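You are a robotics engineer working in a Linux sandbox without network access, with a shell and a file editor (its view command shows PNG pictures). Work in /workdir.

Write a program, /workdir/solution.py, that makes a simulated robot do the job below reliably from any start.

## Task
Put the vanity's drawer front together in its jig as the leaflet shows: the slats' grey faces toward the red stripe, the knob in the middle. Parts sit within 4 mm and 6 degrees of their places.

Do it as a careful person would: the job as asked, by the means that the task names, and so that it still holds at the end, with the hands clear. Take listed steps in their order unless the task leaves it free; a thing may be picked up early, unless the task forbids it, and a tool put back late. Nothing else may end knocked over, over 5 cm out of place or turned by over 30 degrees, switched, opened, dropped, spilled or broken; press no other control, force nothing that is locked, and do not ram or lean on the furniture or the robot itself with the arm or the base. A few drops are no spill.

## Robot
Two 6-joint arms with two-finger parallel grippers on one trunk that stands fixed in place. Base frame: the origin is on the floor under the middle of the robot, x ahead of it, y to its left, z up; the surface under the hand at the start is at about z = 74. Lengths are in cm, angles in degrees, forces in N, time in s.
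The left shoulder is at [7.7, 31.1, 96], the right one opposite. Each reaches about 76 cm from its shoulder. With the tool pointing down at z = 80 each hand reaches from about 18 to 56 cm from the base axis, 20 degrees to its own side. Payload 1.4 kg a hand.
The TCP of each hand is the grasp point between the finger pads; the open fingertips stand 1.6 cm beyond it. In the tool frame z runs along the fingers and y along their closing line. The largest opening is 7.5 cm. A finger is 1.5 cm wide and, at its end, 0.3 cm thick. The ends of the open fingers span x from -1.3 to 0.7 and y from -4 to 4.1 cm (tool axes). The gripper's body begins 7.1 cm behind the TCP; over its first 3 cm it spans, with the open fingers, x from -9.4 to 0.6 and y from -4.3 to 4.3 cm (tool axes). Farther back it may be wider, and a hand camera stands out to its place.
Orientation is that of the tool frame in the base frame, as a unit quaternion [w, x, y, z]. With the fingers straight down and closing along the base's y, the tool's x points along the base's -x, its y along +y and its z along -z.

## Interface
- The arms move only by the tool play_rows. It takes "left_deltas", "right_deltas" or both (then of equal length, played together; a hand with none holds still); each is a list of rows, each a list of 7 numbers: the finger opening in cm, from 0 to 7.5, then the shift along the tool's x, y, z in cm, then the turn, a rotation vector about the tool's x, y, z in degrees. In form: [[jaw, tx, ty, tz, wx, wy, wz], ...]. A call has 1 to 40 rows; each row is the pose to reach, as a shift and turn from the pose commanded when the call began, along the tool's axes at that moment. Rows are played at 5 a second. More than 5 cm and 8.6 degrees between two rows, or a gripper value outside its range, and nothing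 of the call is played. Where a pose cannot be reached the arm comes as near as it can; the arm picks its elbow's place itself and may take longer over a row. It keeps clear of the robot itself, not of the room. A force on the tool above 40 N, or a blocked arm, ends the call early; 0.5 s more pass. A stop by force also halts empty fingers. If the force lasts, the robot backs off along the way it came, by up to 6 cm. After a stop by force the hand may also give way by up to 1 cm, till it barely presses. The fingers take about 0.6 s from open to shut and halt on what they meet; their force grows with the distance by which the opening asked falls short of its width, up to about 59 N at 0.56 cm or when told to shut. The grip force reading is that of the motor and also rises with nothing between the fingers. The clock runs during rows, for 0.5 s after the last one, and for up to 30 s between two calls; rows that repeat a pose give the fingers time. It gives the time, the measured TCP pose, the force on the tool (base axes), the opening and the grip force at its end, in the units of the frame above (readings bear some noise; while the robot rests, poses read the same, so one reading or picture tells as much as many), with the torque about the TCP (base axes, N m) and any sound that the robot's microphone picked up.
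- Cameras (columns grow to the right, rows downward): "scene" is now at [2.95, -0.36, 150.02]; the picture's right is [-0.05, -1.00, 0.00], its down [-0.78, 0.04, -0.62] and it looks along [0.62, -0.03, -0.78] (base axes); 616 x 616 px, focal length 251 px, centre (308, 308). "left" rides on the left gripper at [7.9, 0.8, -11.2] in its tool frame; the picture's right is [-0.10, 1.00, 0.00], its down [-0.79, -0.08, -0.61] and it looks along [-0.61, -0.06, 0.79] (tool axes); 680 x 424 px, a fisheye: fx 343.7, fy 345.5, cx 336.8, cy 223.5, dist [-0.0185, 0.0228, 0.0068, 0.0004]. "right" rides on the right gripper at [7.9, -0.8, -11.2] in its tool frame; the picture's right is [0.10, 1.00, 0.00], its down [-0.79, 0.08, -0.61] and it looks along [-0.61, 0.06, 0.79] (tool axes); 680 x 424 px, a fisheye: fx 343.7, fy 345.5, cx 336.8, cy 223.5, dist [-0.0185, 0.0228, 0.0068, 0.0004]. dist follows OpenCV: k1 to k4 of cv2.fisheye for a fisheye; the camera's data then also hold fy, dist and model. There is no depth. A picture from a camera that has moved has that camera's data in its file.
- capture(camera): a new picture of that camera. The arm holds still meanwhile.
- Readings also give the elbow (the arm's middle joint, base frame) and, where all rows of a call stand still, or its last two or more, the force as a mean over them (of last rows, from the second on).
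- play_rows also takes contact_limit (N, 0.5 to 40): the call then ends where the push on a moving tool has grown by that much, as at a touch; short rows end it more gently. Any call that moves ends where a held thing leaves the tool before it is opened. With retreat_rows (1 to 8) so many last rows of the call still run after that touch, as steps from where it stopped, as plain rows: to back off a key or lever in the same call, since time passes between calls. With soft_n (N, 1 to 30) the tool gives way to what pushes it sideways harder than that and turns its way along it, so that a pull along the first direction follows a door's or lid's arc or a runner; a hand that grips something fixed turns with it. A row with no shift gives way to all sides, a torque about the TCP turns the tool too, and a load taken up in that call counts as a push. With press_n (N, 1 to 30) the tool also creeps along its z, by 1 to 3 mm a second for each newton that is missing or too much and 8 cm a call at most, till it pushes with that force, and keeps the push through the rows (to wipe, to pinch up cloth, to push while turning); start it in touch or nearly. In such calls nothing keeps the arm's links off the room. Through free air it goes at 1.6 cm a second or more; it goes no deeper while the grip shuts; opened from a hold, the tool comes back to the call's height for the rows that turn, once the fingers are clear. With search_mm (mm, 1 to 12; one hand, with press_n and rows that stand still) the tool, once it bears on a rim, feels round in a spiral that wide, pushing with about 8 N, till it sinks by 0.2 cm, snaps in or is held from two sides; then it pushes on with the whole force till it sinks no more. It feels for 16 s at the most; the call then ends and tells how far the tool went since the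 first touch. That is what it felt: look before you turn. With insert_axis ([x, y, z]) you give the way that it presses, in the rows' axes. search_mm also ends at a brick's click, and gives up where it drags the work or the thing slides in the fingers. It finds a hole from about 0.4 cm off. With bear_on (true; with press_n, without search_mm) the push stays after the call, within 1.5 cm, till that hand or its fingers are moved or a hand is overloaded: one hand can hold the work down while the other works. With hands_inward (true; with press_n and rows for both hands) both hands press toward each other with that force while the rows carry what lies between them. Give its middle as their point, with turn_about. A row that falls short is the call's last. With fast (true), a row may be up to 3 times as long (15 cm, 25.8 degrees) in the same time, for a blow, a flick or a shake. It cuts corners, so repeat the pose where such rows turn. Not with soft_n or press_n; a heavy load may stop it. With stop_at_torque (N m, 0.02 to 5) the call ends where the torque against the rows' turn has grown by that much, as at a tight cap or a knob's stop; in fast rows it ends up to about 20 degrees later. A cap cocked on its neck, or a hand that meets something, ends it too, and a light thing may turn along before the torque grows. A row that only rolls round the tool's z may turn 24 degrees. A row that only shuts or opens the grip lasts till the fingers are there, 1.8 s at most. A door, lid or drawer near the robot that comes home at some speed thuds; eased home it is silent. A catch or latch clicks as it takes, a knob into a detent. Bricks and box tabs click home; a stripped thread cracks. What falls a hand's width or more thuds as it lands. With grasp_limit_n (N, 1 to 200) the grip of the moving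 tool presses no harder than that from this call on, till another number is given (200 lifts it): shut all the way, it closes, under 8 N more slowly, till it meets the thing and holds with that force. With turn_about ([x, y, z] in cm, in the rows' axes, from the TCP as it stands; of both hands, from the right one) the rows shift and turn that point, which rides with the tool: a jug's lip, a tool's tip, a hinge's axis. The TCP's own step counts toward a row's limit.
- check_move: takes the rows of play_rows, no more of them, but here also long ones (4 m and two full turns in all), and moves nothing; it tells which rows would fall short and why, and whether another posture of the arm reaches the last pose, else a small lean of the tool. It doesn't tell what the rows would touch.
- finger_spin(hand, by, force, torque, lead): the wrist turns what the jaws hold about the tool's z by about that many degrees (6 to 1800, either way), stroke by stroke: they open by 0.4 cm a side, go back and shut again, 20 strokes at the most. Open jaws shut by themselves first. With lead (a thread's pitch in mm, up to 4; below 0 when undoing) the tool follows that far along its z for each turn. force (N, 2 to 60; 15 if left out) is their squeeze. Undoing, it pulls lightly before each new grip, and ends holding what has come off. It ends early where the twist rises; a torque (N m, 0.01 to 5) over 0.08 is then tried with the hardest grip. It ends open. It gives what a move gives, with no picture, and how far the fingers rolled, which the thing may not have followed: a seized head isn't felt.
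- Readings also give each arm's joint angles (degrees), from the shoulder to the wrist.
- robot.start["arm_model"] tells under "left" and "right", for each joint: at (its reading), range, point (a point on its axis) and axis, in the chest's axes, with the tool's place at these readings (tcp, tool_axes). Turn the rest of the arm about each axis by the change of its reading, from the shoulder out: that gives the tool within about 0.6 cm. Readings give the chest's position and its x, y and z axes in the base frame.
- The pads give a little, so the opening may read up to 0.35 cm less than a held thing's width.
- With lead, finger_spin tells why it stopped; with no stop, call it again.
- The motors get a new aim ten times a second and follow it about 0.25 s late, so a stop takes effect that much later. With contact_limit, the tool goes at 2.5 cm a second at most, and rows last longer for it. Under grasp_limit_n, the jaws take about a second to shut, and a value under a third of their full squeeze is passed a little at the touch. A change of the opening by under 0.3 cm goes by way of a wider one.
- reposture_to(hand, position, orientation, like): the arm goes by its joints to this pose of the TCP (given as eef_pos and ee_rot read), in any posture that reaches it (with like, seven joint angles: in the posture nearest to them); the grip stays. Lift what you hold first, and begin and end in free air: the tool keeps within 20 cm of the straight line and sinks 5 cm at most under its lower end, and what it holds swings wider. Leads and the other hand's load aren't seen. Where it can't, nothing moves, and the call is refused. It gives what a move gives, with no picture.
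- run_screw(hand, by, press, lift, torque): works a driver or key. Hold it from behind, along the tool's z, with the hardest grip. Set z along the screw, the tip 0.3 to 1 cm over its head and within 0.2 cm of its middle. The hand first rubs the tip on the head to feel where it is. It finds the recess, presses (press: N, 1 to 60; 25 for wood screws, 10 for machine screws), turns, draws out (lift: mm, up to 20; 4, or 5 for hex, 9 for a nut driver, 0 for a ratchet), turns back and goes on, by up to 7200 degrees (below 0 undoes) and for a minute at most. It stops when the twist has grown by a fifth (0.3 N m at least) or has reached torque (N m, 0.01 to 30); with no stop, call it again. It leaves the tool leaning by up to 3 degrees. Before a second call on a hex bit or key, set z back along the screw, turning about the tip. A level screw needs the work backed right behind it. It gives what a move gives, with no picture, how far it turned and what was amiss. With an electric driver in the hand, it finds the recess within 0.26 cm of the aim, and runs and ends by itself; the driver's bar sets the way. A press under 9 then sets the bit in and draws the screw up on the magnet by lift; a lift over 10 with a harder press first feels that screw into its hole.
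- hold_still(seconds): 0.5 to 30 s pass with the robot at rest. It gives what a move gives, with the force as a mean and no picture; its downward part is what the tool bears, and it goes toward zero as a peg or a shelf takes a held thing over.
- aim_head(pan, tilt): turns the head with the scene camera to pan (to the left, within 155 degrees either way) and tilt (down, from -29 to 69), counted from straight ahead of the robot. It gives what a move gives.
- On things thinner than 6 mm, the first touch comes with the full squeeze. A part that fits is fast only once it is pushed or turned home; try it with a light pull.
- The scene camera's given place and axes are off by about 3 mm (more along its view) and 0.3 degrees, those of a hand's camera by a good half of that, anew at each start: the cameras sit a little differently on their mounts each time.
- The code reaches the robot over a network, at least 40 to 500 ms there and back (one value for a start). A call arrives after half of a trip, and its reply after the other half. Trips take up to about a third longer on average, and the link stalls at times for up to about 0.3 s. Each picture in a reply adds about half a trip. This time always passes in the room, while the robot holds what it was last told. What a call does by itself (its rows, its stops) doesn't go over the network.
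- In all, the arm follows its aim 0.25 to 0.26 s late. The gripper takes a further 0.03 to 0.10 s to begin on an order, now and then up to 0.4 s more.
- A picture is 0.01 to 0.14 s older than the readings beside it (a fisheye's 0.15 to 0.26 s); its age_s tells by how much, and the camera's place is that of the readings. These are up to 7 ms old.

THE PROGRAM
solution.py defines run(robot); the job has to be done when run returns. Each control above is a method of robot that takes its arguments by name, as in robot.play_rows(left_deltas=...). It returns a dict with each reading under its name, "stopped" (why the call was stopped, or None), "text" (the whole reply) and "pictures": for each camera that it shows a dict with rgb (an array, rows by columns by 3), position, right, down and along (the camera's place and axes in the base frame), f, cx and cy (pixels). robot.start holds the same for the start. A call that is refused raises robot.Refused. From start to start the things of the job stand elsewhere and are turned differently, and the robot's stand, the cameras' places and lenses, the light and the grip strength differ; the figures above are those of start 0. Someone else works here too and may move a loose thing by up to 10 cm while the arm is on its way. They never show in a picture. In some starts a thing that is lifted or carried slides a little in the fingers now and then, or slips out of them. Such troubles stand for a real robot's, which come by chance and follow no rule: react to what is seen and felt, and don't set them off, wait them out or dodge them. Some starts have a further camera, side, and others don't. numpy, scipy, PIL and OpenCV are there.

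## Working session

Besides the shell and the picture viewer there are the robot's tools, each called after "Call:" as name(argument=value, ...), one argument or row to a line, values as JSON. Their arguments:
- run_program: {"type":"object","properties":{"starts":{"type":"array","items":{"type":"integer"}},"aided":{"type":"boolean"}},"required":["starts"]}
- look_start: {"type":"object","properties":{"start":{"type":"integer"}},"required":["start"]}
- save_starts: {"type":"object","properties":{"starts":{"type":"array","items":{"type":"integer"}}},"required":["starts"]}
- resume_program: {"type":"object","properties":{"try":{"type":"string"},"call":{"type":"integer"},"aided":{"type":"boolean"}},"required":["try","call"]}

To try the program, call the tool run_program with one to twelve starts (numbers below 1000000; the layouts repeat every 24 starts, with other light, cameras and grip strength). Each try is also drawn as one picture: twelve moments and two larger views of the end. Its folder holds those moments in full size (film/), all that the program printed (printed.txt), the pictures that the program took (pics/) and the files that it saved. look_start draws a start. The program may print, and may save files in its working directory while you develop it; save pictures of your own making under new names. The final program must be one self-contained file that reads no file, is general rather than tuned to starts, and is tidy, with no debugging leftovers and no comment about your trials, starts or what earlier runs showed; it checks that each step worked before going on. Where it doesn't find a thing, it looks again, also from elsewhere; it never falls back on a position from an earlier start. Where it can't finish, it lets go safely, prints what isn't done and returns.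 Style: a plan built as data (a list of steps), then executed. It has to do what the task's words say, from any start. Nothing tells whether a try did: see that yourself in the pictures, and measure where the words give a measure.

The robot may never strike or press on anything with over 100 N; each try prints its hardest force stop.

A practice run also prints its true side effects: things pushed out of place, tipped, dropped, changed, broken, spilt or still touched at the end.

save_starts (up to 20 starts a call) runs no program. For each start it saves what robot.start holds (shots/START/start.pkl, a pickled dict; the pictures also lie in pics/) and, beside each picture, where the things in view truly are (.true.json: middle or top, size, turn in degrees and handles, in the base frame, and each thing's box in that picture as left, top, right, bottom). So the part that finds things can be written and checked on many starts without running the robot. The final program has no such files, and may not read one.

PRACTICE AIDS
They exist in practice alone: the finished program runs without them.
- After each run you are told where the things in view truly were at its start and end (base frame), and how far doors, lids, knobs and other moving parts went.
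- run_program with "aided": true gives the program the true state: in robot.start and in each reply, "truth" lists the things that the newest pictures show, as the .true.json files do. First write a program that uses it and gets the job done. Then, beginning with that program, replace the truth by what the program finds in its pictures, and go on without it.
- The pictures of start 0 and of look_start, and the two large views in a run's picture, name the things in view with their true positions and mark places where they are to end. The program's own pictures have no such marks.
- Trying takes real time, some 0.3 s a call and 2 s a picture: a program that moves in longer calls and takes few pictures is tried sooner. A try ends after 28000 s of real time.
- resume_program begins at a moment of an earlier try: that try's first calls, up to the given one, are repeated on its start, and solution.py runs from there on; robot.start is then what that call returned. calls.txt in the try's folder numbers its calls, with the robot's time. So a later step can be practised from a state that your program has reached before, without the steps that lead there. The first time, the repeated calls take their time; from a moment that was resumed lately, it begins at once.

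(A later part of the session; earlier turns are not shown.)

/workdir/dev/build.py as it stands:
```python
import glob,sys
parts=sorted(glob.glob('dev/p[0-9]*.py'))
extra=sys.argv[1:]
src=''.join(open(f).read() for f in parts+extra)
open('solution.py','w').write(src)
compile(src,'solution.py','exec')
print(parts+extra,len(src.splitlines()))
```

```bash
cd /workdir; python3 dev/build.py; python3 dev/unused.py; awk 'length>120' solution.py | wc -l; cp solution.py dev/final_c.py; diff dev/final_b.py dev/final_c.py; df -h /workdir | tail -1; ls runs/035_start1117 | head
```

```text
['dev/p1_geom.py', 'dev/p1b_shapes.py', 'dev/p2_view.py', 'dev/p3_find.py', 'dev/p4_arm.py', 'dev/p5_holds.py', 'dev/p6_bench.py', 'dev/p7_job.py'] 1716
{100: 191, 110: 85, 120: 0, 125: 0, 130: 0}
0
264,265c264,265
< def table_colour(tint, level):
<     """The table's tint and log brightness in a picture: those of the commonest green, whatever the light's cast."""
---
> def table_colour(tint, level, usual):
>     """The table's tint and log brightness in a picture: of the green near the usual tint, or else the commonest."""
267,270c267,270
<     if green.sum() < 2000:
<         return np.array(TINTS[TABLE][:2]), 4.1
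<     green &= np.abs(tint - np.median(tint[green], axis=0)).max(2) < 0.1
<     return np.median(tint[green], axis=0), np.median(level[green])
---
>     if usual is None:
>         usual = np.median(tint[green], axis=0) if green.any() else np.array(TINTS[TABLE][:2])
>     green &= np.abs(tint - usual).max(2) < 0.1
>     return (np.median(tint[green], axis=0), np.median(level[green])) if green.sum() > 2000 else (usual, 4.3)
276c276
<     def __init__(self, picture, camera=None, blinds=()):
---
>     def __init__(self, picture, camera=None, blinds=(), table_tint=None):
285,286c285,286
<         table_tint, table_level = table_colour(tint, logs[..., 1])
<         tint -= np.float32(table_tint - TINTS[TABLE][:2])
---
>         self.table_tint, table_level = table_colour(tint, logs[..., 1], table_tint)
>         tint -= np.float32(self.table_tint - TINTS[TABLE][:2])
1075a1076,1077
>         # Each camera has its own colour cast, and shows mostly table at the start.
>         self.table_tints = {camera: View(robot.start["pictures"][camera]).table_tint for camera in ("scene", *SIDES)}
1117c1119
<                     [self.arms[side].hand() for side in blinds])
---
>                     [self.arms[side].hand() for side in blinds], self.table_tints[camera])
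/dev/vda        252G  3.7G   78G   5% /
calls.txt
film.png
printed.txt
solution.py
```

Call:
run_program(
  starts=[1117,156,1010,1068,1040,1081],
)

```text
start 1117: the program ran to its end; ended at 535 s after 214 calls; force stops 0; side effects: none; picture: runs/037_start1117/film.png
truly, at the start (base frame, cm): drawer stile middle [49.9, 21.0, 80.1], turned -109.0 degrees; plain slat middle [52.0, 27.1, 80.1], turned -109.0 degrees; plain slat middle [56.2, 39.1, 80.1], turned -109.0 degrees; knob slat middle [52.7, 33.8, 80.0], turned -109.0 degrees; plain slat middle [63.0, -21.2, 80.1], turned -109.0 degrees; plain slat middle [58.3, -34.4, 80.1], turned -109.0 degrees; drawer stile middle [60.6, -27.8, 80.1], turned -109.0 degrees; grooved rail middle [40.8, -39.3, 76.2], turned -123.0 degrees; slotted strip middle [53.0, 29.9, 75.3], turned -109.0 degrees; slotted strip middle [60.0, -29.7, 75.3], turned -109.0 degrees
truly, at the end (base frame, cm): drawer stile middle [48.0, 5.0, 83.0], turned -90.0 degrees; plain slat middle [48.0, 1.5, 82.9], turned -90.0 degrees; plain slat middle [48.0, -1.7, 82.9], turned -90.0 degrees; knob slat middle [46.6, -4.9, 82.9], turned -90.0 degrees; plain slat middle [48.0, -11.4, 82.9], turned -90.0 degrees; plain slat middle [48.0, -8.2, 82.9], turned -90.0 degrees; drawer stile middle [48.0, -15.0, 83.0], turned -90.0 degrees; grooved rail middle [48.0, -4.9, 88.2], turned -90.0 degrees; slotted strip middle [52.9, 30.0, 75.3], turned -109.0 degrees; slotted strip middle [59.9, -29.7, 75.3], turned -109.0 degrees

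start 156: the program ran to its end; ended at 585 s after 219 calls; force stops 0; side effects: none; picture: runs/037_start156/film.png
truly, at the start (base frame, cm): drawer stile middle [51.9, 16.5, 80.1], turned -119.0 degrees; plain slat middle [55.0, 22.2, 80.1], turned -119.0 degrees; plain slat middle [61.1, 33.3, 80.1], turned -119.0 degrees; knob slat middle [56.8, 28.6, 80.0], turned -119.0 degrees; plain slat middle [55.2, -28.4, 80.1], turned -78.0 degrees; plain slat middle [58.1, -42.1, 80.1], turned -78.0 degrees; drawer stile middle [56.6, -35.3, 80.1], turned -78.0 degrees; grooved rail middle [36.0, -33.1, 76.2], turned -107.0 degrees; slotted strip middle [57.0, -37.2, 75.3], turned -78.0 degrees; slotted strip middle [56.5, 24.8, 75.3], turned -119.0 degrees
truly, at the end (base frame, cm): drawer stile middle [48.0, 5.0, 83.0], turned -90.0 degrees; plain slat middle [48.0, 1.5, 82.9], turned -90.0 degrees; plain slat middle [48.0, -1.7, 82.9], turned -90.0 degrees; knob slat middle [46.6, -5.0, 82.9], turned -90.0 degrees; plain slat middle [48.0, -11.5, 82.9], turned -90.0 degrees; plain slat middle [48.0, -8.3, 82.9], turned -90.0 degrees; drawer stile middle [48.0, -15.0, 83.0], turned -90.0 degrees; grooved rail middle [48.0, -4.9, 88.2], turned -90.0 degrees; slotted strip middle [57.0, -37.2, 75.3], turned -78.0 degrees; slotted strip middle [56.4, 24.8, 75.3], turned -119.0 degrees

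start 1010: the program ran to its end; ended at 607 s after 220 calls; force stops 0; side effects: none; picture: runs/037_start1010/film.png
truly, at the start (base frame, cm): drawer stile middle [42.9, 20.4, 80.1], turned -95.0 degrees; plain slat middle [43.4, 26.9, 80.1], turned -95.0 degrees; plain slat middle [44.5, 39.5, 80.1], turned -95.0 degrees; knob slat middle [42.4, 33.5, 80.0], turned -95.0 degrees; plain slat middle [63.4, -27.1, 80.1], turned -89.0 degrees; plain slat middle [63.5, -41.1, 80.1], turned -89.0 degrees; drawer stile middle [63.4, -34.1, 80.1], turned -89.0 degrees; grooved rail middle [43.5, -31.0, 76.2], turned -93.0 degrees; slotted strip middle [43.7, 29.9, 75.3], turned -95.0 degrees
truly, at the end (base frame, cm): drawer stile middle [48.0, 5.0, 83.0], turned -90.0 degrees; plain slat middle [48.0, 1.5, 82.9], turned -90.0 degrees; plain slat middle [48.0, -1.7, 82.9], turned -90.0 degrees; knob slat middle [46.6, -5.1, 82.9], turned -90.0 degrees; plain slat middle [48.0, -11.5, 82.9], turned -90.0 degrees; plain slat middle [48.0, -8.3, 82.9], turned -90.0 degrees; drawer stile middle [48.0, -15.0, 83.0], turned -90.0 degrees; grooved rail middle [48.0, -5.0, 88.2], turned -90.0 degrees; slotted strip middle [43.7, 29.9, 75.3], turned -95.0 degrees; slotted strip middle [63.5, -36.1, 75.3], turned -89.0 degrees

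start 1068: the program ran to its end; ended at 580 s after 227 calls; force stops 0; side effects: none; picture: runs/037_start1068/film.png
truly, at the start (base frame, cm): drawer stile middle [51.9, 16.5, 80.1], turned -119.0 degrees; plain slat middle [55.0, 22.2, 80.1], turned -119.0 degrees; plain slat middle [61.1, 33.3, 80.1], turned -119.0 degrees; knob slat middle [56.8, 28.6, 80.0], turned -119.0 degrees; plain slat middle [55.2, -28.4, 80.1], turned -78.0 degrees; plain slat middle [58.1, -42.1, 80.1], turned -78.0 degrees; drawer stile middle [56.6, -35.3, 80.1], turned -78.0 degrees; grooved rail middle [36.0, -33.1, 76.2], turned -107.0 degrees; slotted strip middle [57.0, -37.2, 75.3], turned -78.0 degrees; slotted strip middle [56.5, 24.8, 75.3], turned -119.0 degrees
truly, at the end (base frame, cm): drawer stile middle [48.0, 5.1, 83.0], turned -90.0 degrees; plain slat middle [48.0, 1.5, 82.9], turned -90.0 degrees; plain slat middle [48.0, -1.7, 82.9], turned -90.0 degrees; knob slat middle [46.6, -4.9, 82.9], turned -90.0 degrees; plain slat middle [48.0, -11.4, 82.9], turned -90.0 degrees; plain slat middle [48.0, -8.2, 82.9], turned -90.0 degrees; drawer stile middle [48.0, -14.9, 83.0], turned -90.0 degrees; grooved rail middle [48.0, -4.9, 88.2], turned -90.0 degrees; slotted strip middle [57.0, -37.2, 75.3], turned -78.0 degrees; slotted strip middle [56.4, 24.8, 75.3], turned -119.0 degrees

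start 1040: the program ran to its end; ended at 561 s after 223 calls; force stops 0; side effects: none; picture: runs/037_start1040/film.png
truly, at the start (base frame, cm): drawer stile middle [61.8, 7.2, 80.1], turned -79.0 degrees; plain slat middle [60.5, 13.6, 80.1], turned -79.0 degrees; plain slat middle [58.1, 26.0, 80.1], turned -79.0 degrees; knob slat middle [57.7, 19.6, 80.0], turned -79.0 degrees; plain slat middle [51.7, -29.7, 80.1], turned -87.0 degrees; plain slat middle [52.3, -43.7, 80.1], turned -87.0 degrees; drawer stile middle [52.0, -36.7, 80.1], turned -87.0 degrees; grooved rail middle [32.5, -34.6, 76.2], turned -89.0 degrees; slotted strip middle [59.9, 16.5, 75.3], turned -79.0 degrees; slotted strip middle [52.1, -38.7, 75.3], turned -87.0 degrees
truly, at the end (base frame, cm): drawer stile middle [48.0, 5.0, 83.0], turned -90.0 degrees; plain slat middle [48.0, 1.5, 82.9], turned -90.0 degrees; plain slat middle [48.0, -1.7, 82.9], turned -90.0 degrees; knob slat middle [46.6, -5.0, 82.9], turned -90.0 degrees; plain slat middle [48.0, -11.5, 82.9], turned -90.0 degrees; plain slat middle [48.0, -8.3, 82.9], turned -90.0 degrees; drawer stile middle [48.0, -15.0, 83.0], turned -90.0 degrees; grooved rail middle [48.0, -5.0, 88.2], turned -90.0 degrees; slotted strip middle [52.1, -38.7, 75.3], turned -87.0 degrees

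start 1081: the program ran to its end; ended at 557 s after 219 calls; force stops 0; side effects: none; picture: runs/037_start1081/film.png
truly, at the start (base frame, cm): drawer stile middle [42.6, 12.8, 80.1], turned -115.0 degrees; plain slat middle [45.4, 18.7, 80.1], turned -115.0 degrees; plain slat middle [50.8, 30.2, 80.1], turned -115.0 degrees; knob slat middle [46.7, 25.3, 80.0], turned -115.0 degrees; plain slat middle [55.4, -28.7, 80.1], turned -97.0 degrees; plain slat middle [53.7, -42.6, 80.1], turned -97.0 degrees; drawer stile middle [54.5, -35.7, 80.1], turned -97.0 degrees; grooved rail middle [40.2, -29.5, 76.2], turned -97.0 degrees; slotted strip middle [46.7, 21.4, 75.3], turned -115.0 degrees; slotted strip middle [54.3, -37.7, 75.3], turned -97.0 degrees; leaflet middle [73.8, 7.8, 87.3], turned -94.0 degrees
truly, at the end (base frame, cm): drawer stile middle [48.0, 5.0, 83.0], turned -90.0 degrees; plain slat middle [48.0, 1.5, 82.9], turned -90.0 degrees; plain slat middle [48.0, -1.7, 82.9], turned -90.0 degrees; knob slat middle [46.6, -5.0, 82.9], turned -90.0 degrees; plain slat middle [48.0, -11.5, 82.9], turned -90.0 degrees; plain slat middle [48.0, -8.3, 82.9], turned -90.0 degrees; drawer stile middle [48.0, -15.0, 83.0], turned -90.0 degrees; grooved rail middle [48.0, -5.0, 88.2], turned -90.0 degrees; slotted strip middle [54.3, -37.7, 75.3], turned -97.0 degrees; slotted strip middle [46.6, 21.5, 75.3], turned -115.0 degrees
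```

```bash
cd /workdir; for d in runs/037_*; do echo "$d: $(cat $d/printed.txt | head -5)"; done
```

```text
runs/037_start1010: 
runs/037_start1040: 
runs/037_start1068: 
runs/037_start1081: 
runs/037_start1117: 
runs/037_start156: 
```

View /workdir/runs/037_start1117/film.png

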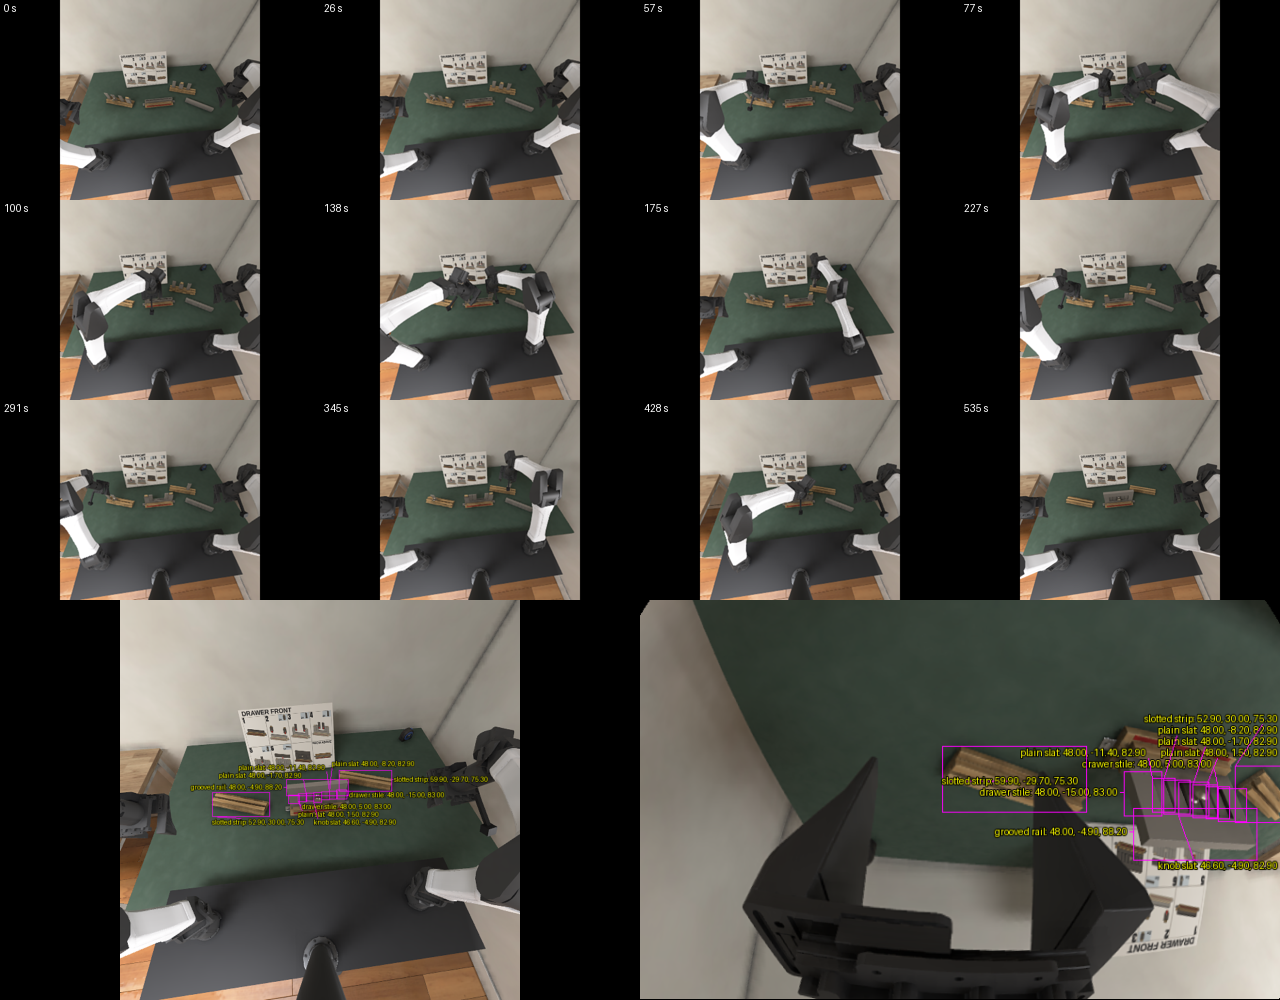

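Call:
run_program(
  starts=[170,171,172,173,174,175,176,177,178,179,180,181],
)

```text
start 170: the program ran to its end; ended at 570 s after 222 calls; force stops 0; side effects: none; picture: runs/038_start170/film.png
truly, at the start (base frame, cm): drawer stile middle [42.9, 20.4, 80.1], turned -95.0 degrees; plain slat middle [43.4, 26.9, 80.1], turned -95.0 degrees; plain slat middle [44.6, 39.5, 80.1], turned -95.0 degrees; knob slat middle [42.4, 33.5, 80.0], turned -95.0 degrees; plain slat middle [63.3, -27.1, 80.1], turned -89.0 degrees; plain slat middle [63.5, -41.1, 80.1], turned -89.0 degrees; drawer stile middle [63.4, -34.1, 80.1], turned -89.0 degrees; grooved rail middle [43.5, -31.0, 76.2], turned -93.0 degrees; slotted strip middle [43.7, 29.8, 75.3], turned -95.0 degrees
truly, at the end (base frame, cm): drawer stile middle [48.0, 5.0, 83.0], turned -90.0 degrees; plain slat middle [48.0, 1.5, 82.9], turned -90.0 degrees; plain slat middle [48.0, -1.7, 82.9], turned -90.0 degrees; knob slat middle [46.6, -4.9, 82.9], turned -90.0 degrees; plain slat middle [48.0, -11.5, 82.9], turned -90.0 degrees; plain slat middle [48.0, -8.3, 82.9], turned -90.0 degrees; drawer stile middle [48.0, -15.0, 83.0], turned -90.0 degrees; grooved rail middle [48.0, -5.0, 88.2], turned -90.0 degrees; slotted strip middle [43.6, 29.9, 75.3], turned -95.0 degrees; slotted strip middle [63.4, -36.1, 75.3], turned -89.0 degrees

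start 171: the program ran to its end; ended at 610 s after 220 calls; force stops 0; side effects: none; picture: runs/038_start171/film.png
truly, at the start (base frame, cm): drawer stile middle [54.5, 21.1, 80.1], turned -89.0 degrees; plain slat middle [54.5, 27.6, 80.1], turned -89.0 degrees; plain slat middle [54.3, 40.3, 80.1], turned -89.0 degrees; knob slat middle [52.8, 34.1, 80.0], turned -89.0 degrees; plain slat middle [58.4, -21.4, 80.1], turned -81.0 degrees; plain slat middle [60.7, -35.2, 80.1], turned -81.0 degrees; drawer stile middle [59.5, -28.3, 80.1], turned -81.0 degrees; grooved rail middle [33.1, -23.0, 76.2], turned -105.0 degrees; slotted strip middle [54.4, 30.6, 75.3], turned -89.0 degrees; slotted strip middle [59.8, -30.3, 75.3], turned -81.0 degrees
truly, at the end (base frame, cm): drawer stile middle [48.0, 5.1, 83.0], turned -90.0 degrees; plain slat middle [48.0, 1.5, 82.9], turned -90.0 degrees; plain slat middle [48.0, -1.7, 82.9], turned -90.0 degrees; knob slat middle [46.6, -4.9, 82.9], turned -90.0 degrees; plain slat middle [48.0, -11.4, 82.9], turned -90.0 degrees; plain slat middle [48.0, -8.2, 82.9], turned -90.0 degrees; drawer stile middle [48.0, -15.0, 83.0], turned -90.0 degrees; grooved rail middle [48.0, -4.9, 88.2], turned -90.0 degrees; slotted strip middle [54.4, 30.6, 75.3], turned -89.0 degrees; slotted strip middle [59.8, -30.3, 75.3], turned -81.0 degrees

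start 172: the program ran to its end; ended at 573 s after 219 calls; force stops 0; side effects: none; picture: runs/038_start172/film.png
truly, at the start (base frame, cm): drawer stile middle [41.9, 18.9, 80.1], turned -102.0 degrees; plain slat middle [43.2, 25.2, 80.1], turned -102.0 degrees; plain slat middle [45.8, 37.7, 80.1], turned -102.0 degrees; knob slat middle [43.0, 31.9, 80.0], turned -102.0 degrees; plain slat middle [52.9, -31.6, 80.1], turned -63.0 degrees; plain slat middle [59.3, -44.0, 80.1], turned -63.0 degrees; drawer stile middle [56.1, -37.8, 80.1], turned -63.0 degrees; grooved rail middle [37.1, -31.0, 76.2], turned -66.0 degrees; slotted strip middle [43.8, 28.2, 75.3], turned -102.0 degrees; slotted strip middle [57.0, -39.5, 75.3], turned -63.0 degrees
truly, at the end (base frame, cm): drawer stile middle [48.0, 5.0, 83.0], turned -90.0 degrees; plain slat middle [48.0, 1.4, 82.9], turned -90.0 degrees; plain slat middle [48.0, -1.8, 82.9], turned -90.0 degrees; knob slat middle [46.6, -5.1, 82.9], turned -90.0 degrees; plain slat middle [48.0, -11.5, 82.9], turned -90.0 degrees; plain slat middle [48.0, -8.3, 82.9], turned -90.0 degrees; drawer stile middle [48.0, -15.0, 83.0], turned -90.0 degrees; grooved rail middle [48.0, -5.0, 88.2], turned 90.0 degrees; slotted strip middle [43.8, 28.2, 75.3], turned -101.0 degrees; slotted strip middle [57.0, -39.6, 75.3], turned -62.0 degrees

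start 173: the program ran to its end; ended at 633 s after 254 calls; force stops 1, the hardest at 40 N; side effects: none; picture: runs/038_start173/film.png
truly, at the start (base frame, cm): drawer stile middle [37.9, 11.4, 80.1], turned -114.0 degrees; plain slat middle [40.6, 17.3, 80.1], turned -114.0 degrees; plain slat middle [45.7, 28.9, 80.1], turned -114.0 degrees; knob slat middle [41.7, 23.9, 80.0], turned -114.0 degrees; plain slat middle [56.6, -25.6, 80.1], turned -71.0 degrees; plain slat middle [61.2, -38.8, 80.1], turned -71.0 degrees; drawer stile middle [58.9, -32.2, 80.1], turned -71.0 degrees; grooved rail middle [36.5, -35.0, 76.2], turned -122.0 degrees; slotted strip middle [41.8, 20.1, 75.3], turned -114.0 degrees; slotted strip middle [59.6, -34.1, 75.3], turned -71.0 degrees
truly, at the end (base frame, cm): drawer stile middle [48.0, 5.1, 83.0], turned -90.0 degrees; plain slat middle [48.0, 1.5, 82.9], turned -90.0 degrees; plain slat middle [48.0, -1.7, 82.9], turned -90.0 degrees; knob slat middle [46.6, -5.0, 82.9], turned -90.0 degrees; plain slat middle [48.0, -11.4, 82.9], turned -90.0 degrees; plain slat middle [48.0, -8.2, 82.9], turned -90.0 degrees; drawer stile middle [48.0, -14.9, 83.0], turned -90.0 degrees; grooved rail middle [48.0, -4.9, 88.2], turned -90.0 degrees; slotted strip middle [41.8, 20.1, 75.3], turned -114.0 degrees; slotted strip middle [59.6, -34.1, 75.3], turned -71.0 degrees
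Try 1 with the slat: the left arm does not reach [48. -3. 90.]
Try 2 with the slat: the left arm was stopped: stopped in row 12 (left hand): the force on the tool passed its limit at 40 N (the readings are from after the stop); the commanded pose is now the measured one
Try 3 with the slat: the stile is not seen in its place

start 174: the program ran to its end; ended at 537 s after 217 calls; force stops 0; side effects: none; picture: runs/038_start174/film.png
truly, at the start (base frame, cm): drawer stile middle [48.7, 18.0, 80.1], turned -109.0 degrees; plain slat middle [50.7, 24.2, 80.1], turned -109.0 degrees; plain slat middle [54.8, 36.2, 80.1], turned -109.0 degrees; knob slat middle [51.3, 30.9, 80.0], turned -109.0 degrees; plain slat middle [58.2, -25.5, 80.1], turned -105.0 degrees; plain slat middle [54.5, -39.0, 80.1], turned -105.0 degrees; drawer stile middle [56.4, -32.2, 80.1], turned -105.0 degrees; grooved rail middle [32.0, -26.9, 76.2], turned -91.0 degrees; slotted strip middle [51.7, 27.0, 75.3], turned -109.0 degrees; slotted strip middle [55.8, -34.1, 75.3], turned -105.0 degrees
truly, at the end (base frame, cm): drawer stile middle [48.0, 5.0, 83.0], turned -90.0 degrees; plain slat middle [48.0, 1.5, 82.9], turned -90.0 degrees; plain slat middle [48.0, -1.7, 82.9], turned -90.0 degrees; knob slat middle [46.6, -5.0, 82.9], turned -90.0 degrees; plain slat middle [48.0, -11.5, 82.9], turned -90.0 degrees; plain slat middle [48.0, -8.3, 82.9], turned -90.0 degrees; drawer stile middle [48.0, -15.0, 83.0], turned -90.0 degrees; grooved rail middle [48.0, -5.0, 88.2], turned -90.0 degrees; slotted strip middle [51.6, 27.1, 75.3], turned -108.0 degrees; slotted strip middle [55.8, -34.1, 75.3], turned -105.0 degrees

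start 175: the program ran to its end; ended at 573 s after 217 calls; force stops 0; side effects: none; picture: runs/038_start175/film.png
truly, at the start (base frame, cm): drawer stile middle [43.4, 16.0, 80.1], turned -95.0 degrees; plain slat middle [44.0, 22.5, 80.1], turned -95.0 degrees; plain slat middle [45.1, 35.1, 80.1], turned -95.0 degrees; knob slat middle [43.0, 29.1, 80.0], turned -95.0 degrees; plain slat middle [51.4, -26.9, 80.1], turned -83.0 degrees; plain slat middle [53.1, -40.8, 80.1], turned -83.0 degrees; drawer stile middle [52.2, -33.9, 80.1], turned -83.0 degrees; grooved rail middle [37.9, -25.9, 76.2], turned -90.0 degrees; slotted strip middle [44.2, 25.5, 75.3], turned -95.0 degrees; slotted strip middle [52.5, -35.9, 75.3], turned -83.0 degrees
truly, at the end (base frame, cm): drawer stile middle [48.0, 5.0, 83.0], turned -90.0 degrees; plain slat middle [48.0, 1.5, 82.9], turned -90.0 degrees; plain slat middle [48.0, -1.7, 82.9], turned -90.0 degrees; knob slat middle [46.6, -5.0, 82.9], turned -90.0 degrees; plain slat middle [48.0, -11.5, 82.9], turned -90.0 degrees; plain slat middle [48.0, -8.3, 82.9], turned -90.0 degrees; drawer stile middle [48.0, -15.0, 83.0], turned -90.0 degrees; grooved rail middle [48.0, -5.0, 88.2], turned -90.0 degrees; slotted strip middle [44.2, 25.5, 75.3], turned -95.0 degrees; slotted strip middle [52.4, -35.9, 75.3], turned -83.0 degrees

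start 176: the program ran to its end; ended at 603 s after 215 calls; force stops 0; side effects: none; picture: runs/038_start176/film.png
truly, at the start (base frame, cm): drawer stile middle [61.8, 7.1, 80.1], turned -79.0 degrees; plain slat middle [60.5, 13.5, 80.1], turned -79.0 degrees; plain slat middle [58.1, 26.0, 80.1], turned -79.0 degrees; knob slat middle [57.7, 19.6, 80.0], turned -79.0 degrees; plain slat middle [51.7, -29.8, 80.1], turned -87.0 degrees; plain slat middle [52.3, -43.7, 80.1], turned -87.0 degrees; drawer stile middle [52.0, -36.7, 80.1], turned -87.0 degrees; grooved rail middle [32.5, -34.7, 76.2], turned -89.0 degrees; slotted strip middle [52.1, -38.7, 75.3], turned -87.0 degrees
truly, at the end (base frame, cm): drawer stile middle [48.0, 5.0, 83.0], turned -90.0 degrees; plain slat middle [48.0, 1.4, 82.9], turned -90.0 degrees; plain slat middle [48.0, -1.8, 82.9], turned -90.0 degrees; knob slat middle [46.6, -5.1, 82.9], turned -90.0 degrees; plain slat middle [48.0, -11.5, 82.9], turned -90.0 degrees; plain slat middle [48.0, -8.3, 82.9], turned -90.0 degrees; drawer stile middle [48.0, -15.0, 83.0], turned -90.0 degrees; grooved rail middle [48.0, -5.1, 88.2], turned -90.0 degrees; slotted strip middle [52.0, -38.7, 75.3], turned -87.0 degrees

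start 177: the program ran to its end; ended at 544 s after 216 calls; force stops 0; side effects: none; picture: runs/038_start177/film.png
truly, at the start (base frame, cm): drawer stile middle [53.2, 12.5, 80.1], turned -66.0 degrees; plain slat middle [50.5, 18.4, 80.1], turned -66.0 degrees; plain slat middle [45.2, 30.0, 80.1], turned -66.0 degrees; knob slat middle [46.3, 23.7, 80.0], turned -66.0 degrees; plain slat middle [56.8, -20.7, 80.1], turned -94.0 degrees; plain slat middle [55.9, -34.6, 80.1], turned -94.0 degrees; drawer stile middle [56.4, -27.7, 80.1], turned -94.0 degrees; grooved rail middle [40.3, -30.3, 76.2], turned -76.0 degrees; slotted strip middle [49.2, 21.1, 75.3], turned -66.0 degrees; slotted strip middle [56.3, -29.7, 75.3], turned -94.0 degrees
truly, at the end (base frame, cm): drawer stile middle [48.0, 5.0, 83.0], turned -90.0 degrees; plain slat middle [48.0, 1.5, 82.9], turned -90.0 degrees; plain slat middle [48.0, -1.7, 82.9], turned -90.0 degrees; knob slat middle [46.6, -5.0, 82.9], turned -90.0 degrees; plain slat middle [48.0, -11.5, 82.9], turned -90.0 degrees; plain slat middle [48.0, -8.3, 82.9], turned -90.0 degrees; drawer stile middle [48.0, -15.0, 83.0], turned -90.0 degrees; grooved rail middle [48.0, -5.0, 88.2], turned 90.0 degrees; slotted strip middle [49.2, 21.1, 75.3], turned -65.0 degrees; slotted strip middle [56.3, -29.7, 75.3], turned -93.0 degrees

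start 178: the program ran to its end; ended at 557 s after 220 calls; force stops 0; side effects: none; picture: runs/038_start178/film.png
truly, at the start (base frame, cm): drawer stile middle [51.5, 14.9, 80.1], turned -97.0 degrees; plain slat middle [52.4, 21.4, 80.1], turned -97.0 degrees; plain slat middle [54.0, 34.0, 80.1], turned -97.0 degrees; knob slat middle [51.6, 28.0, 80.0], turned -97.0 degrees; plain slat middle [62.2, -15.8, 80.1], turned -114.0 degrees; plain slat middle [56.5, -28.6, 80.1], turned -114.0 degrees; drawer stile middle [59.4, -22.2, 80.1], turned -114.0 degrees; grooved rail middle [44.1, -28.4, 76.2], turned -79.0 degrees; slotted strip middle [52.8, 24.4, 75.3], turned -97.0 degrees
truly, at the end (base frame, cm): drawer stile middle [48.0, 5.0, 83.0], turned -90.0 degrees; plain slat middle [48.0, 1.5, 82.9], turned -90.0 degrees; plain slat middle [48.0, -1.7, 82.9], turned -90.0 degrees; knob slat middle [46.6, -4.9, 82.9], turned -90.0 degrees; plain slat middle [48.0, -11.5, 82.9], turned -90.0 degrees; plain slat middle [48.0, -8.3, 82.9], turned -90.0 degrees; drawer stile middle [48.0, -15.0, 83.0], turned -90.0 degrees; grooved rail middle [48.0, -5.0, 88.2], turned -90.0 degrees; slotted strip middle [52.7, 24.4, 75.3], turned -97.0 degrees; slotted strip middle [58.6, -24.0, 75.3], turned -114.0 degrees

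start 179: the program ran to its end; ended at 557 s after 223 calls; force stops 0; side effects: none; picture: runs/038_start179/film.png
truly, at the start (base frame, cm): drawer stile middle [58.4, 3.6, 80.1], turned -68.0 degrees; plain slat middle [56.0, 9.6, 80.1], turned -68.0 degrees; plain slat middle [51.3, 21.4, 80.1], turned -68.0 degrees; knob slat middle [52.1, 15.0, 80.0], turned -68.0 degrees; plain slat middle [54.5, -26.1, 80.1], turned -78.0 degrees; plain slat middle [57.5, -39.8, 80.1], turned -78.0 degrees; drawer stile middle [56.0, -33.0, 80.1], turned -78.0 degrees; grooved rail middle [35.9, -31.1, 76.2], turned -113.0 degrees; slotted strip middle [56.4, -34.9, 75.3], turned -78.0 degrees
truly, at the end (base frame, cm): drawer stile middle [48.0, 5.0, 83.0], turned -90.0 degrees; plain slat middle [48.0, 1.5, 82.9], turned -90.0 degrees; plain slat middle [48.0, -1.7, 82.9], turned -90.0 degrees; knob slat middle [46.6, -5.0, 82.9], turned -90.0 degrees; plain slat middle [48.0, -11.4, 82.9], turned -90.0 degrees; plain slat middle [48.0, -8.2, 82.9], turned -90.0 degrees; drawer stile middle [48.0, -15.0, 83.0], turned -90.0 degrees; grooved rail middle [48.0, -4.9, 88.2], turned -90.0 degrees; slotted strip middle [56.4, -34.9, 75.3], turned -78.0 degrees

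start 180: the program ran to its end; ended at 539 s after 218 calls; force stops 0; side effects: none; picture: runs/038_start180/film.png
truly, at the start (base frame, cm): drawer stile middle [51.9, 16.5, 80.1], turned -119.0 degrees; plain slat middle [55.0, 22.2, 80.1], turned -119.0 degrees; plain slat middle [61.1, 33.3, 80.1], turned -119.0 degrees; knob slat middle [56.8, 28.6, 80.0], turned -119.0 degrees; plain slat middle [55.2, -28.4, 80.1], turned -78.0 degrees; plain slat middle [58.1, -42.1, 80.1], turned -78.0 degrees; drawer stile middle [56.6, -35.3, 80.1], turned -78.0 degrees; grooved rail middle [36.0, -33.1, 76.2], turned -107.0 degrees; slotted strip middle [57.0, -37.2, 75.3], turned -78.0 degrees; slotted strip middle [56.5, 24.8, 75.3], turned -119.0 degrees
truly, at the end (base frame, cm): drawer stile middle [48.0, 5.0, 83.0], turned -90.0 degrees; plain slat middle [48.0, 1.5, 82.9], turned -90.0 degrees; plain slat middle [48.0, -1.7, 82.9], turned -90.0 degrees; knob slat middle [46.6, -5.0, 82.9], turned -90.0 degrees; plain slat middle [48.0, -11.5, 82.9], turned -90.0 degrees; plain slat middle [48.0, -8.3, 82.9], turned -90.0 degrees; drawer stile middle [48.0, -15.0, 83.0], turned -90.0 degrees; grooved rail middle [48.0, -5.0, 88.2], turned -90.0 degrees; slotted strip middle [57.0, -37.2, 75.3], turned -78.0 degrees; slotted strip middle [56.4, 24.8, 75.3], turned -119.0 degrees

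start 181: the program ran to its end; ended at 609 s after 219 calls; force stops 0; side effects: none; picture: runs/038_start181/film.png
truly, at the start (base frame, cm): drawer stile middle [49.9, 21.0, 80.1], turned -109.0 degrees; plain slat middle [52.0, 27.1, 80.1], turned -109.0 degrees; plain slat middle [56.2, 39.1, 80.1], turned -109.0 degrees; knob slat middle [52.7, 33.8, 80.0], turned -109.0 degrees; plain slat middle [63.0, -21.2, 80.1], turned -109.0 degrees; plain slat middle [58.3, -34.4, 80.1], turned -109.0 degrees; drawer stile middle [60.6, -27.8, 80.1], turned -109.0 degrees; grooved rail middle [40.8, -39.3, 76.2], turned -123.0 degrees; slotted strip middle [53.0, 29.9, 75.3], turned -109.0 degrees
truly, at the end (base frame, cm): drawer stile middle [48.0, 5.0, 83.0], turned -90.0 degrees; plain slat middle [48.0, 1.5, 82.9], turned -90.0 degrees; plain slat middle [48.0, -1.7, 82.9], turned -90.0 degrees; knob slat middle [46.6, -5.1, 82.9], turned -90.0 degrees; plain slat middle [48.0, -11.5, 82.9], turned -90.0 degrees; plain slat middle [48.0, -8.3, 82.9], turned -90.0 degrees; drawer stile middle [48.0, -15.0, 83.0], turned -90.0 degrees; grooved rail middle [48.0, -5.0, 88.2], turned -90.0 degrees; slotted strip middle [52.9, 30.0, 75.3], turned -109.0 degrees; slotted strip middle [60.0, -29.7, 75.3], turned -109.0 degrees
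```

```bash
cd /workdir; cat runs/038_start173/printed.txt; ls runs/038_start173/pics | tr '\n' ' ' | sed 's/[0-9]*_[a-z]*\.json //g'; echo; sed -n 95,175p runs/038_start173/calls.txt | cut -c1-170
```

```text
Try 1 with the slat: the left arm does not reach [48. -3. 90.]
Try 2 with the slat: the left arm was stopped: stopped in row 12 (left hand): the force on the tool passed its limit at 40 N (the readings are from after the stop); the commanded pose is now the measured one
Try 3 with the slat: the stile is not seen in its place
000_left.png 000_right.png 000_scene.png 002_scene.png 005_left.png 008_left.png 011_left.png 013_left.png 018_right.png 020_right.png 023_right.png 025_right.png 029_left.png 032_left.png 034_left.png 042_left.png 043_right.png 046_left.png 047_right.png 057_left.png 061_right.png 063_right.png 066_right.png 074_left.png 075_right.png 077_left.png 078_right.png 087_right.png 089_right.png 092_right.png 094_right.png 102_left.png 103_right.png 105_left.png 106_right.png 117_right.png 120_left.png 123_left.png 125_left.png 131_left.png 132_right.png 134_left.png 135_right.png 146_left.png 148_left.png 150_left.png 153_left.png 159_left.png 160_right.png 162_left.png 163_right.png 165_left.png 166_right.png 170_left.png 174_left.png 175_right.png 178_left.png 179_right.png 183_left.png 188_left.png 189_right.png 191_left.png 192_right.png 202_left.png 204_left.png 206_left.png 208_left.png 210_left.png 214_right.png 216_right.png 218_right.png 224_left.png 225_right.png 227_left.png 228_right.png 238_right.png 241_left.png 243_left.png 246_left.png 252_left.png 253_right.png 255_left.png 256_right.png 260_left.png 261_right.png 268_left.png 272_right.png 274_right.png 276_right.png 282_left.png 283_right.png 285_left.png 286_right.png 288_left.png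 289_right.png 297_right.png 
95 239.8 s play_rows
96 239.9 s capture
97 244.7 s play_rows
98 244.8 s capture
99 246.8 s play_rows
100 249.5 s play_rows
101 255.2 s play_rows
102 260.7 s play_rows
103 260.8 s capture
104 261.0 s capture
105 266.4 s play_rows
106 266.5 s capture
107 266.7 s capture
108 272.0 s play_rows
109 275.1 s play_rows
110 277.7 s play_rows
111 280.2 s play_rows
112 281.4 s play_rows
113 284.3 s play_rows
114 287.6 s play_rows
115 289.5 s play_rows
116 289.6 s capture
117 292.7 s play_rows
118 292.8 s capture
119 298.9 s play_rows
120 299.1 s capture
121 303.8 s play_rows
122 303.9 s capture
123 305.9 s play_rows
124 308.8 s play_rows
125 315.3 s play_rows
126 320.8 s play_rows
127 320.9 s capture
128 321.2 s capture
129 326.6 s play_rows
130 326.7 s capture
131 326.9 s capture
132 331.8 s play_rows
133 331.9 s capture
134 332.2 s capture
135 335.4 s play_rows
136 339.6 s play_rows
137 339.7 s capture
138 344.2 s play_rows
139 348.3 s play_rows
140 353.8 s play_rows
141 353.9 s capture
142 354.2 s capture
143 359.4 s play_rows
144 359.6 s capture
145 359.8 s capture
146 364.2 s play_rows
147 365.4 s play_rows
148 369.9 s play_rows
149 370.1 s capture
150 374.5 s play_rows
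151 378.6 s play_rows
152 384.1 s play_rows
153 384.3 s capture
154 384.5 s capture
155 389.7 s play_rows
156 389.8 s capture
157 390.0 s capture
158 395.0 s play_rows
159 398.1 s play_rows
160 400.8 s play_rows
161 403.2 s play_rows
162 404.6 s play_rows
163 407.5 s play_rows
164 410.7 s play_rows
165 412.4 s play_rows
166 412.5 s capture
167 414.1 s play_rows
168 414.3 s capture
169 416.5 s play_rows
170 416.6 s capture
171 418.5 s play_rows
172 418.6 s capture
173 420.4 s play_rows
174 420.6 s capture
175 425.0 s play_rows
```

```bash
cd /workdir; cat dev/mont.py; P=runs/038_start173/pics; python3 dev/mont.py v/a.png 4 0.7 $P/153_left.png $P/159_left.png $P/160_right.png $P/162_left.png $P/165_left.png $P/166_right.png $P/170_left.png $P/174_left.png $P/175_right.png $P/178_left.png $P/179_right.png $P/183_left.png $P/188_left.png $P/189_right.png $P/202_left.png $P/204_left.png $P/206_left.png $P/208_left.png $P/210_left.png $P/146_left.png
```

```text
import sys
from PIL import Image, ImageDraw
def mont(files,out,cols=2,scale=1.0,rot=True):
    ims=[]
    for f in files:
        im=Image.open(f).convert('RGB')
        if rot and im.size==(680,424): im=im.rotate(180)
        im=im.resize((int(im.width*scale),int(im.height*scale)),Image.LANCZOS)
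        ImageDraw.Draw(im).text((3,3),f.split('/')[-1],fill=(255,255,0))
        ims.append(im)
    w=max(i.width for i in ims);h=max(i.height for i in ims)
    W=Image.new('RGB',(w*cols,h*((len(ims)+cols-1)//cols)))
    for i,im in enumerate(ims): W.paste(im,((i%cols)*w,(i//cols)*h))
    W.save(out)
if __name__=='__main__':
    mont(sys.argv[4:],sys.argv[1],int(sys.argv[2]),float(sys.argv[3]))
```

View /workdir/v/a.png

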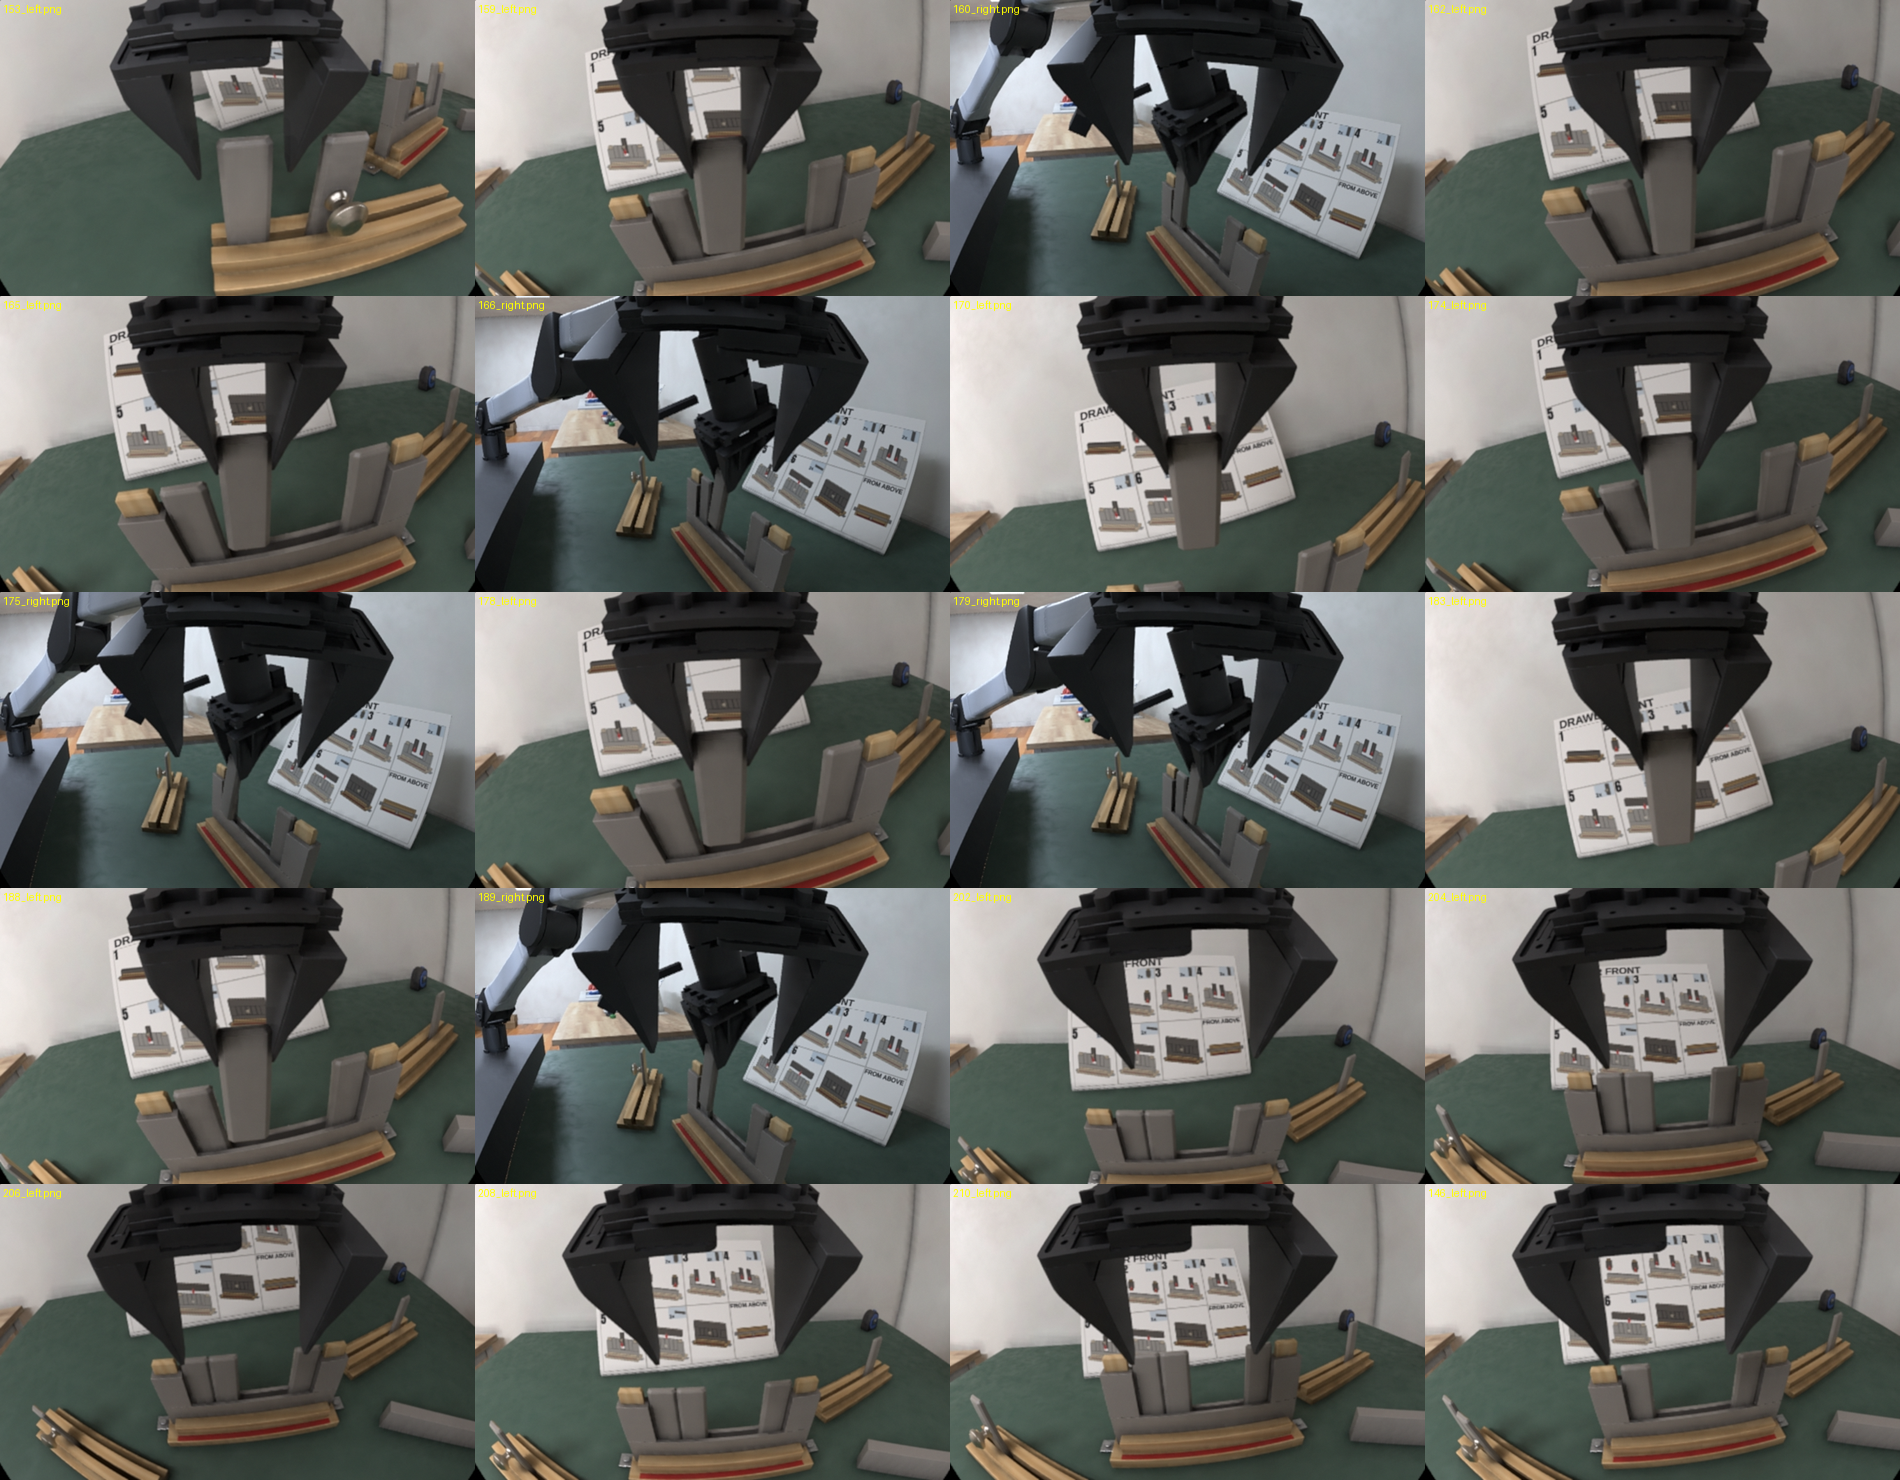

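```bash
cd /workdir; python3 dev/build.py dev/x_log.py; cat runs/038_start173/pics/159_left.json runs/038_start173/pics/162_left.json runs/038_start173/pics/165_left.json runs/038_start173/pics/174_left.json runs/038_start173/pics/178_left.json runs/038_start173/pics/188_left.json runs/038_start173/pics/191_left.json| sed 's/"f": 343[^}]*}/\n/g'
```

```text
['dev/p1_geom.py', 'dev/p1b_shapes.py', 'dev/p2_view.py', 'dev/p3_find.py', 'dev/p4_arm.py', 'dev/p5_holds.py', 'dev/p6_bench.py', 'dev/p7_job.py', 'dev/x_log.py'] 1822
{"position": [32.53, -3.74, 98.46], "right": [0.1171, 0.9866, 0.1135], "down": [0.3506, -0.1481, 0.9248], "along": [0.9292, -0.0685, -0.3632], 
{"position": [35.43, -4.19, 97.16], "right": [0.1215, 0.9853, 0.1206], "down": [0.4019, -0.1599, 0.9017], "along": [0.9076, -0.0611, -0.4154], 
{"position": [35.76, -4.43, 97.19], "right": [0.1126, 0.9867, 0.1171], "down": [0.3835, -0.1519, 0.9109], "along": [0.9167, -0.0578, -0.3955], 
{"position": [33.32, -4.08, 98.89], "right": [0.1226, 0.9833, 0.1347], "down": [0.4089, -0.1737, 0.8959], "along": [0.9043, -0.0549, -0.4234], 
{"position": [35.63, -4.45, 97.32], "right": [0.1183, 0.9862, 0.1159], "down": [0.3834, -0.153, 0.9108], "along": [0.916, -0.0634, -0.3962], 
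{"position": [33.01, -4.06, 99.67], "right": [0.1218, 0.9864, 0.1105], "down": [0.3769, -0.149, 0.9142], "along": [0.9182, -0.0697, -0.3899], 
{"position": [35.49, -4.42, 97.16], "right": [0.1138, 0.9869, 0.1138], "down": [0.3694, -0.1484, 0.9173], "along": [0.9223, -0.0624, -0.3815], 
```

Call:
run_program(
  starts=[173],
  aided=true,
)

```text
start 173: the program ran to its end; ended at 589 s after 231 calls; force stops 0; side effects: none; picture: runs/039_start173/film.png
truly, at the start (base frame, cm): drawer stile middle [37.9, 11.4, 80.1], turned -114.0 degrees; plain slat middle [40.6, 17.3, 80.1], turned -114.0 degrees; plain slat middle [45.7, 28.9, 80.1], turned -114.0 degrees; knob slat middle [41.7, 23.9, 80.0], turned -114.0 degrees; plain slat middle [56.6, -25.6, 80.1], turned -71.0 degrees; plain slat middle [61.2, -38.8, 80.1], turned -71.0 degrees; drawer stile middle [58.9, -32.2, 80.1], turned -71.0 degrees; grooved rail middle [36.5, -35.0, 76.2], turned -122.0 degrees; slotted strip middle [41.8, 20.1, 75.3], turned -114.0 degrees; slotted strip middle [59.6, -34.1, 75.3], turned -71.0 degrees
truly, at the end (base frame, cm): drawer stile middle [48.0, 5.0, 83.0], turned -90.0 degrees; plain slat middle [48.0, 1.5, 82.9], turned -90.0 degrees; plain slat middle [48.0, -1.7, 82.9], turned -90.0 degrees; knob slat middle [46.6, -5.0, 82.9], turned -90.0 degrees; plain slat middle [48.0, -11.5, 82.9], turned -90.0 degrees; plain slat middle [48.0, -8.3, 82.9], turned -90.0 degrees; drawer stile middle [48.0, -15.0, 83.0], turned -90.0 degrees; grooved rail middle [48.0, -5.0, 88.2], turned -90.0 degrees; slotted strip middle [41.7, 20.1, 75.3], turned -114.0 degrees; slotted strip middle [59.6, -34.1, 75.3], turned -71.0 degrees
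```

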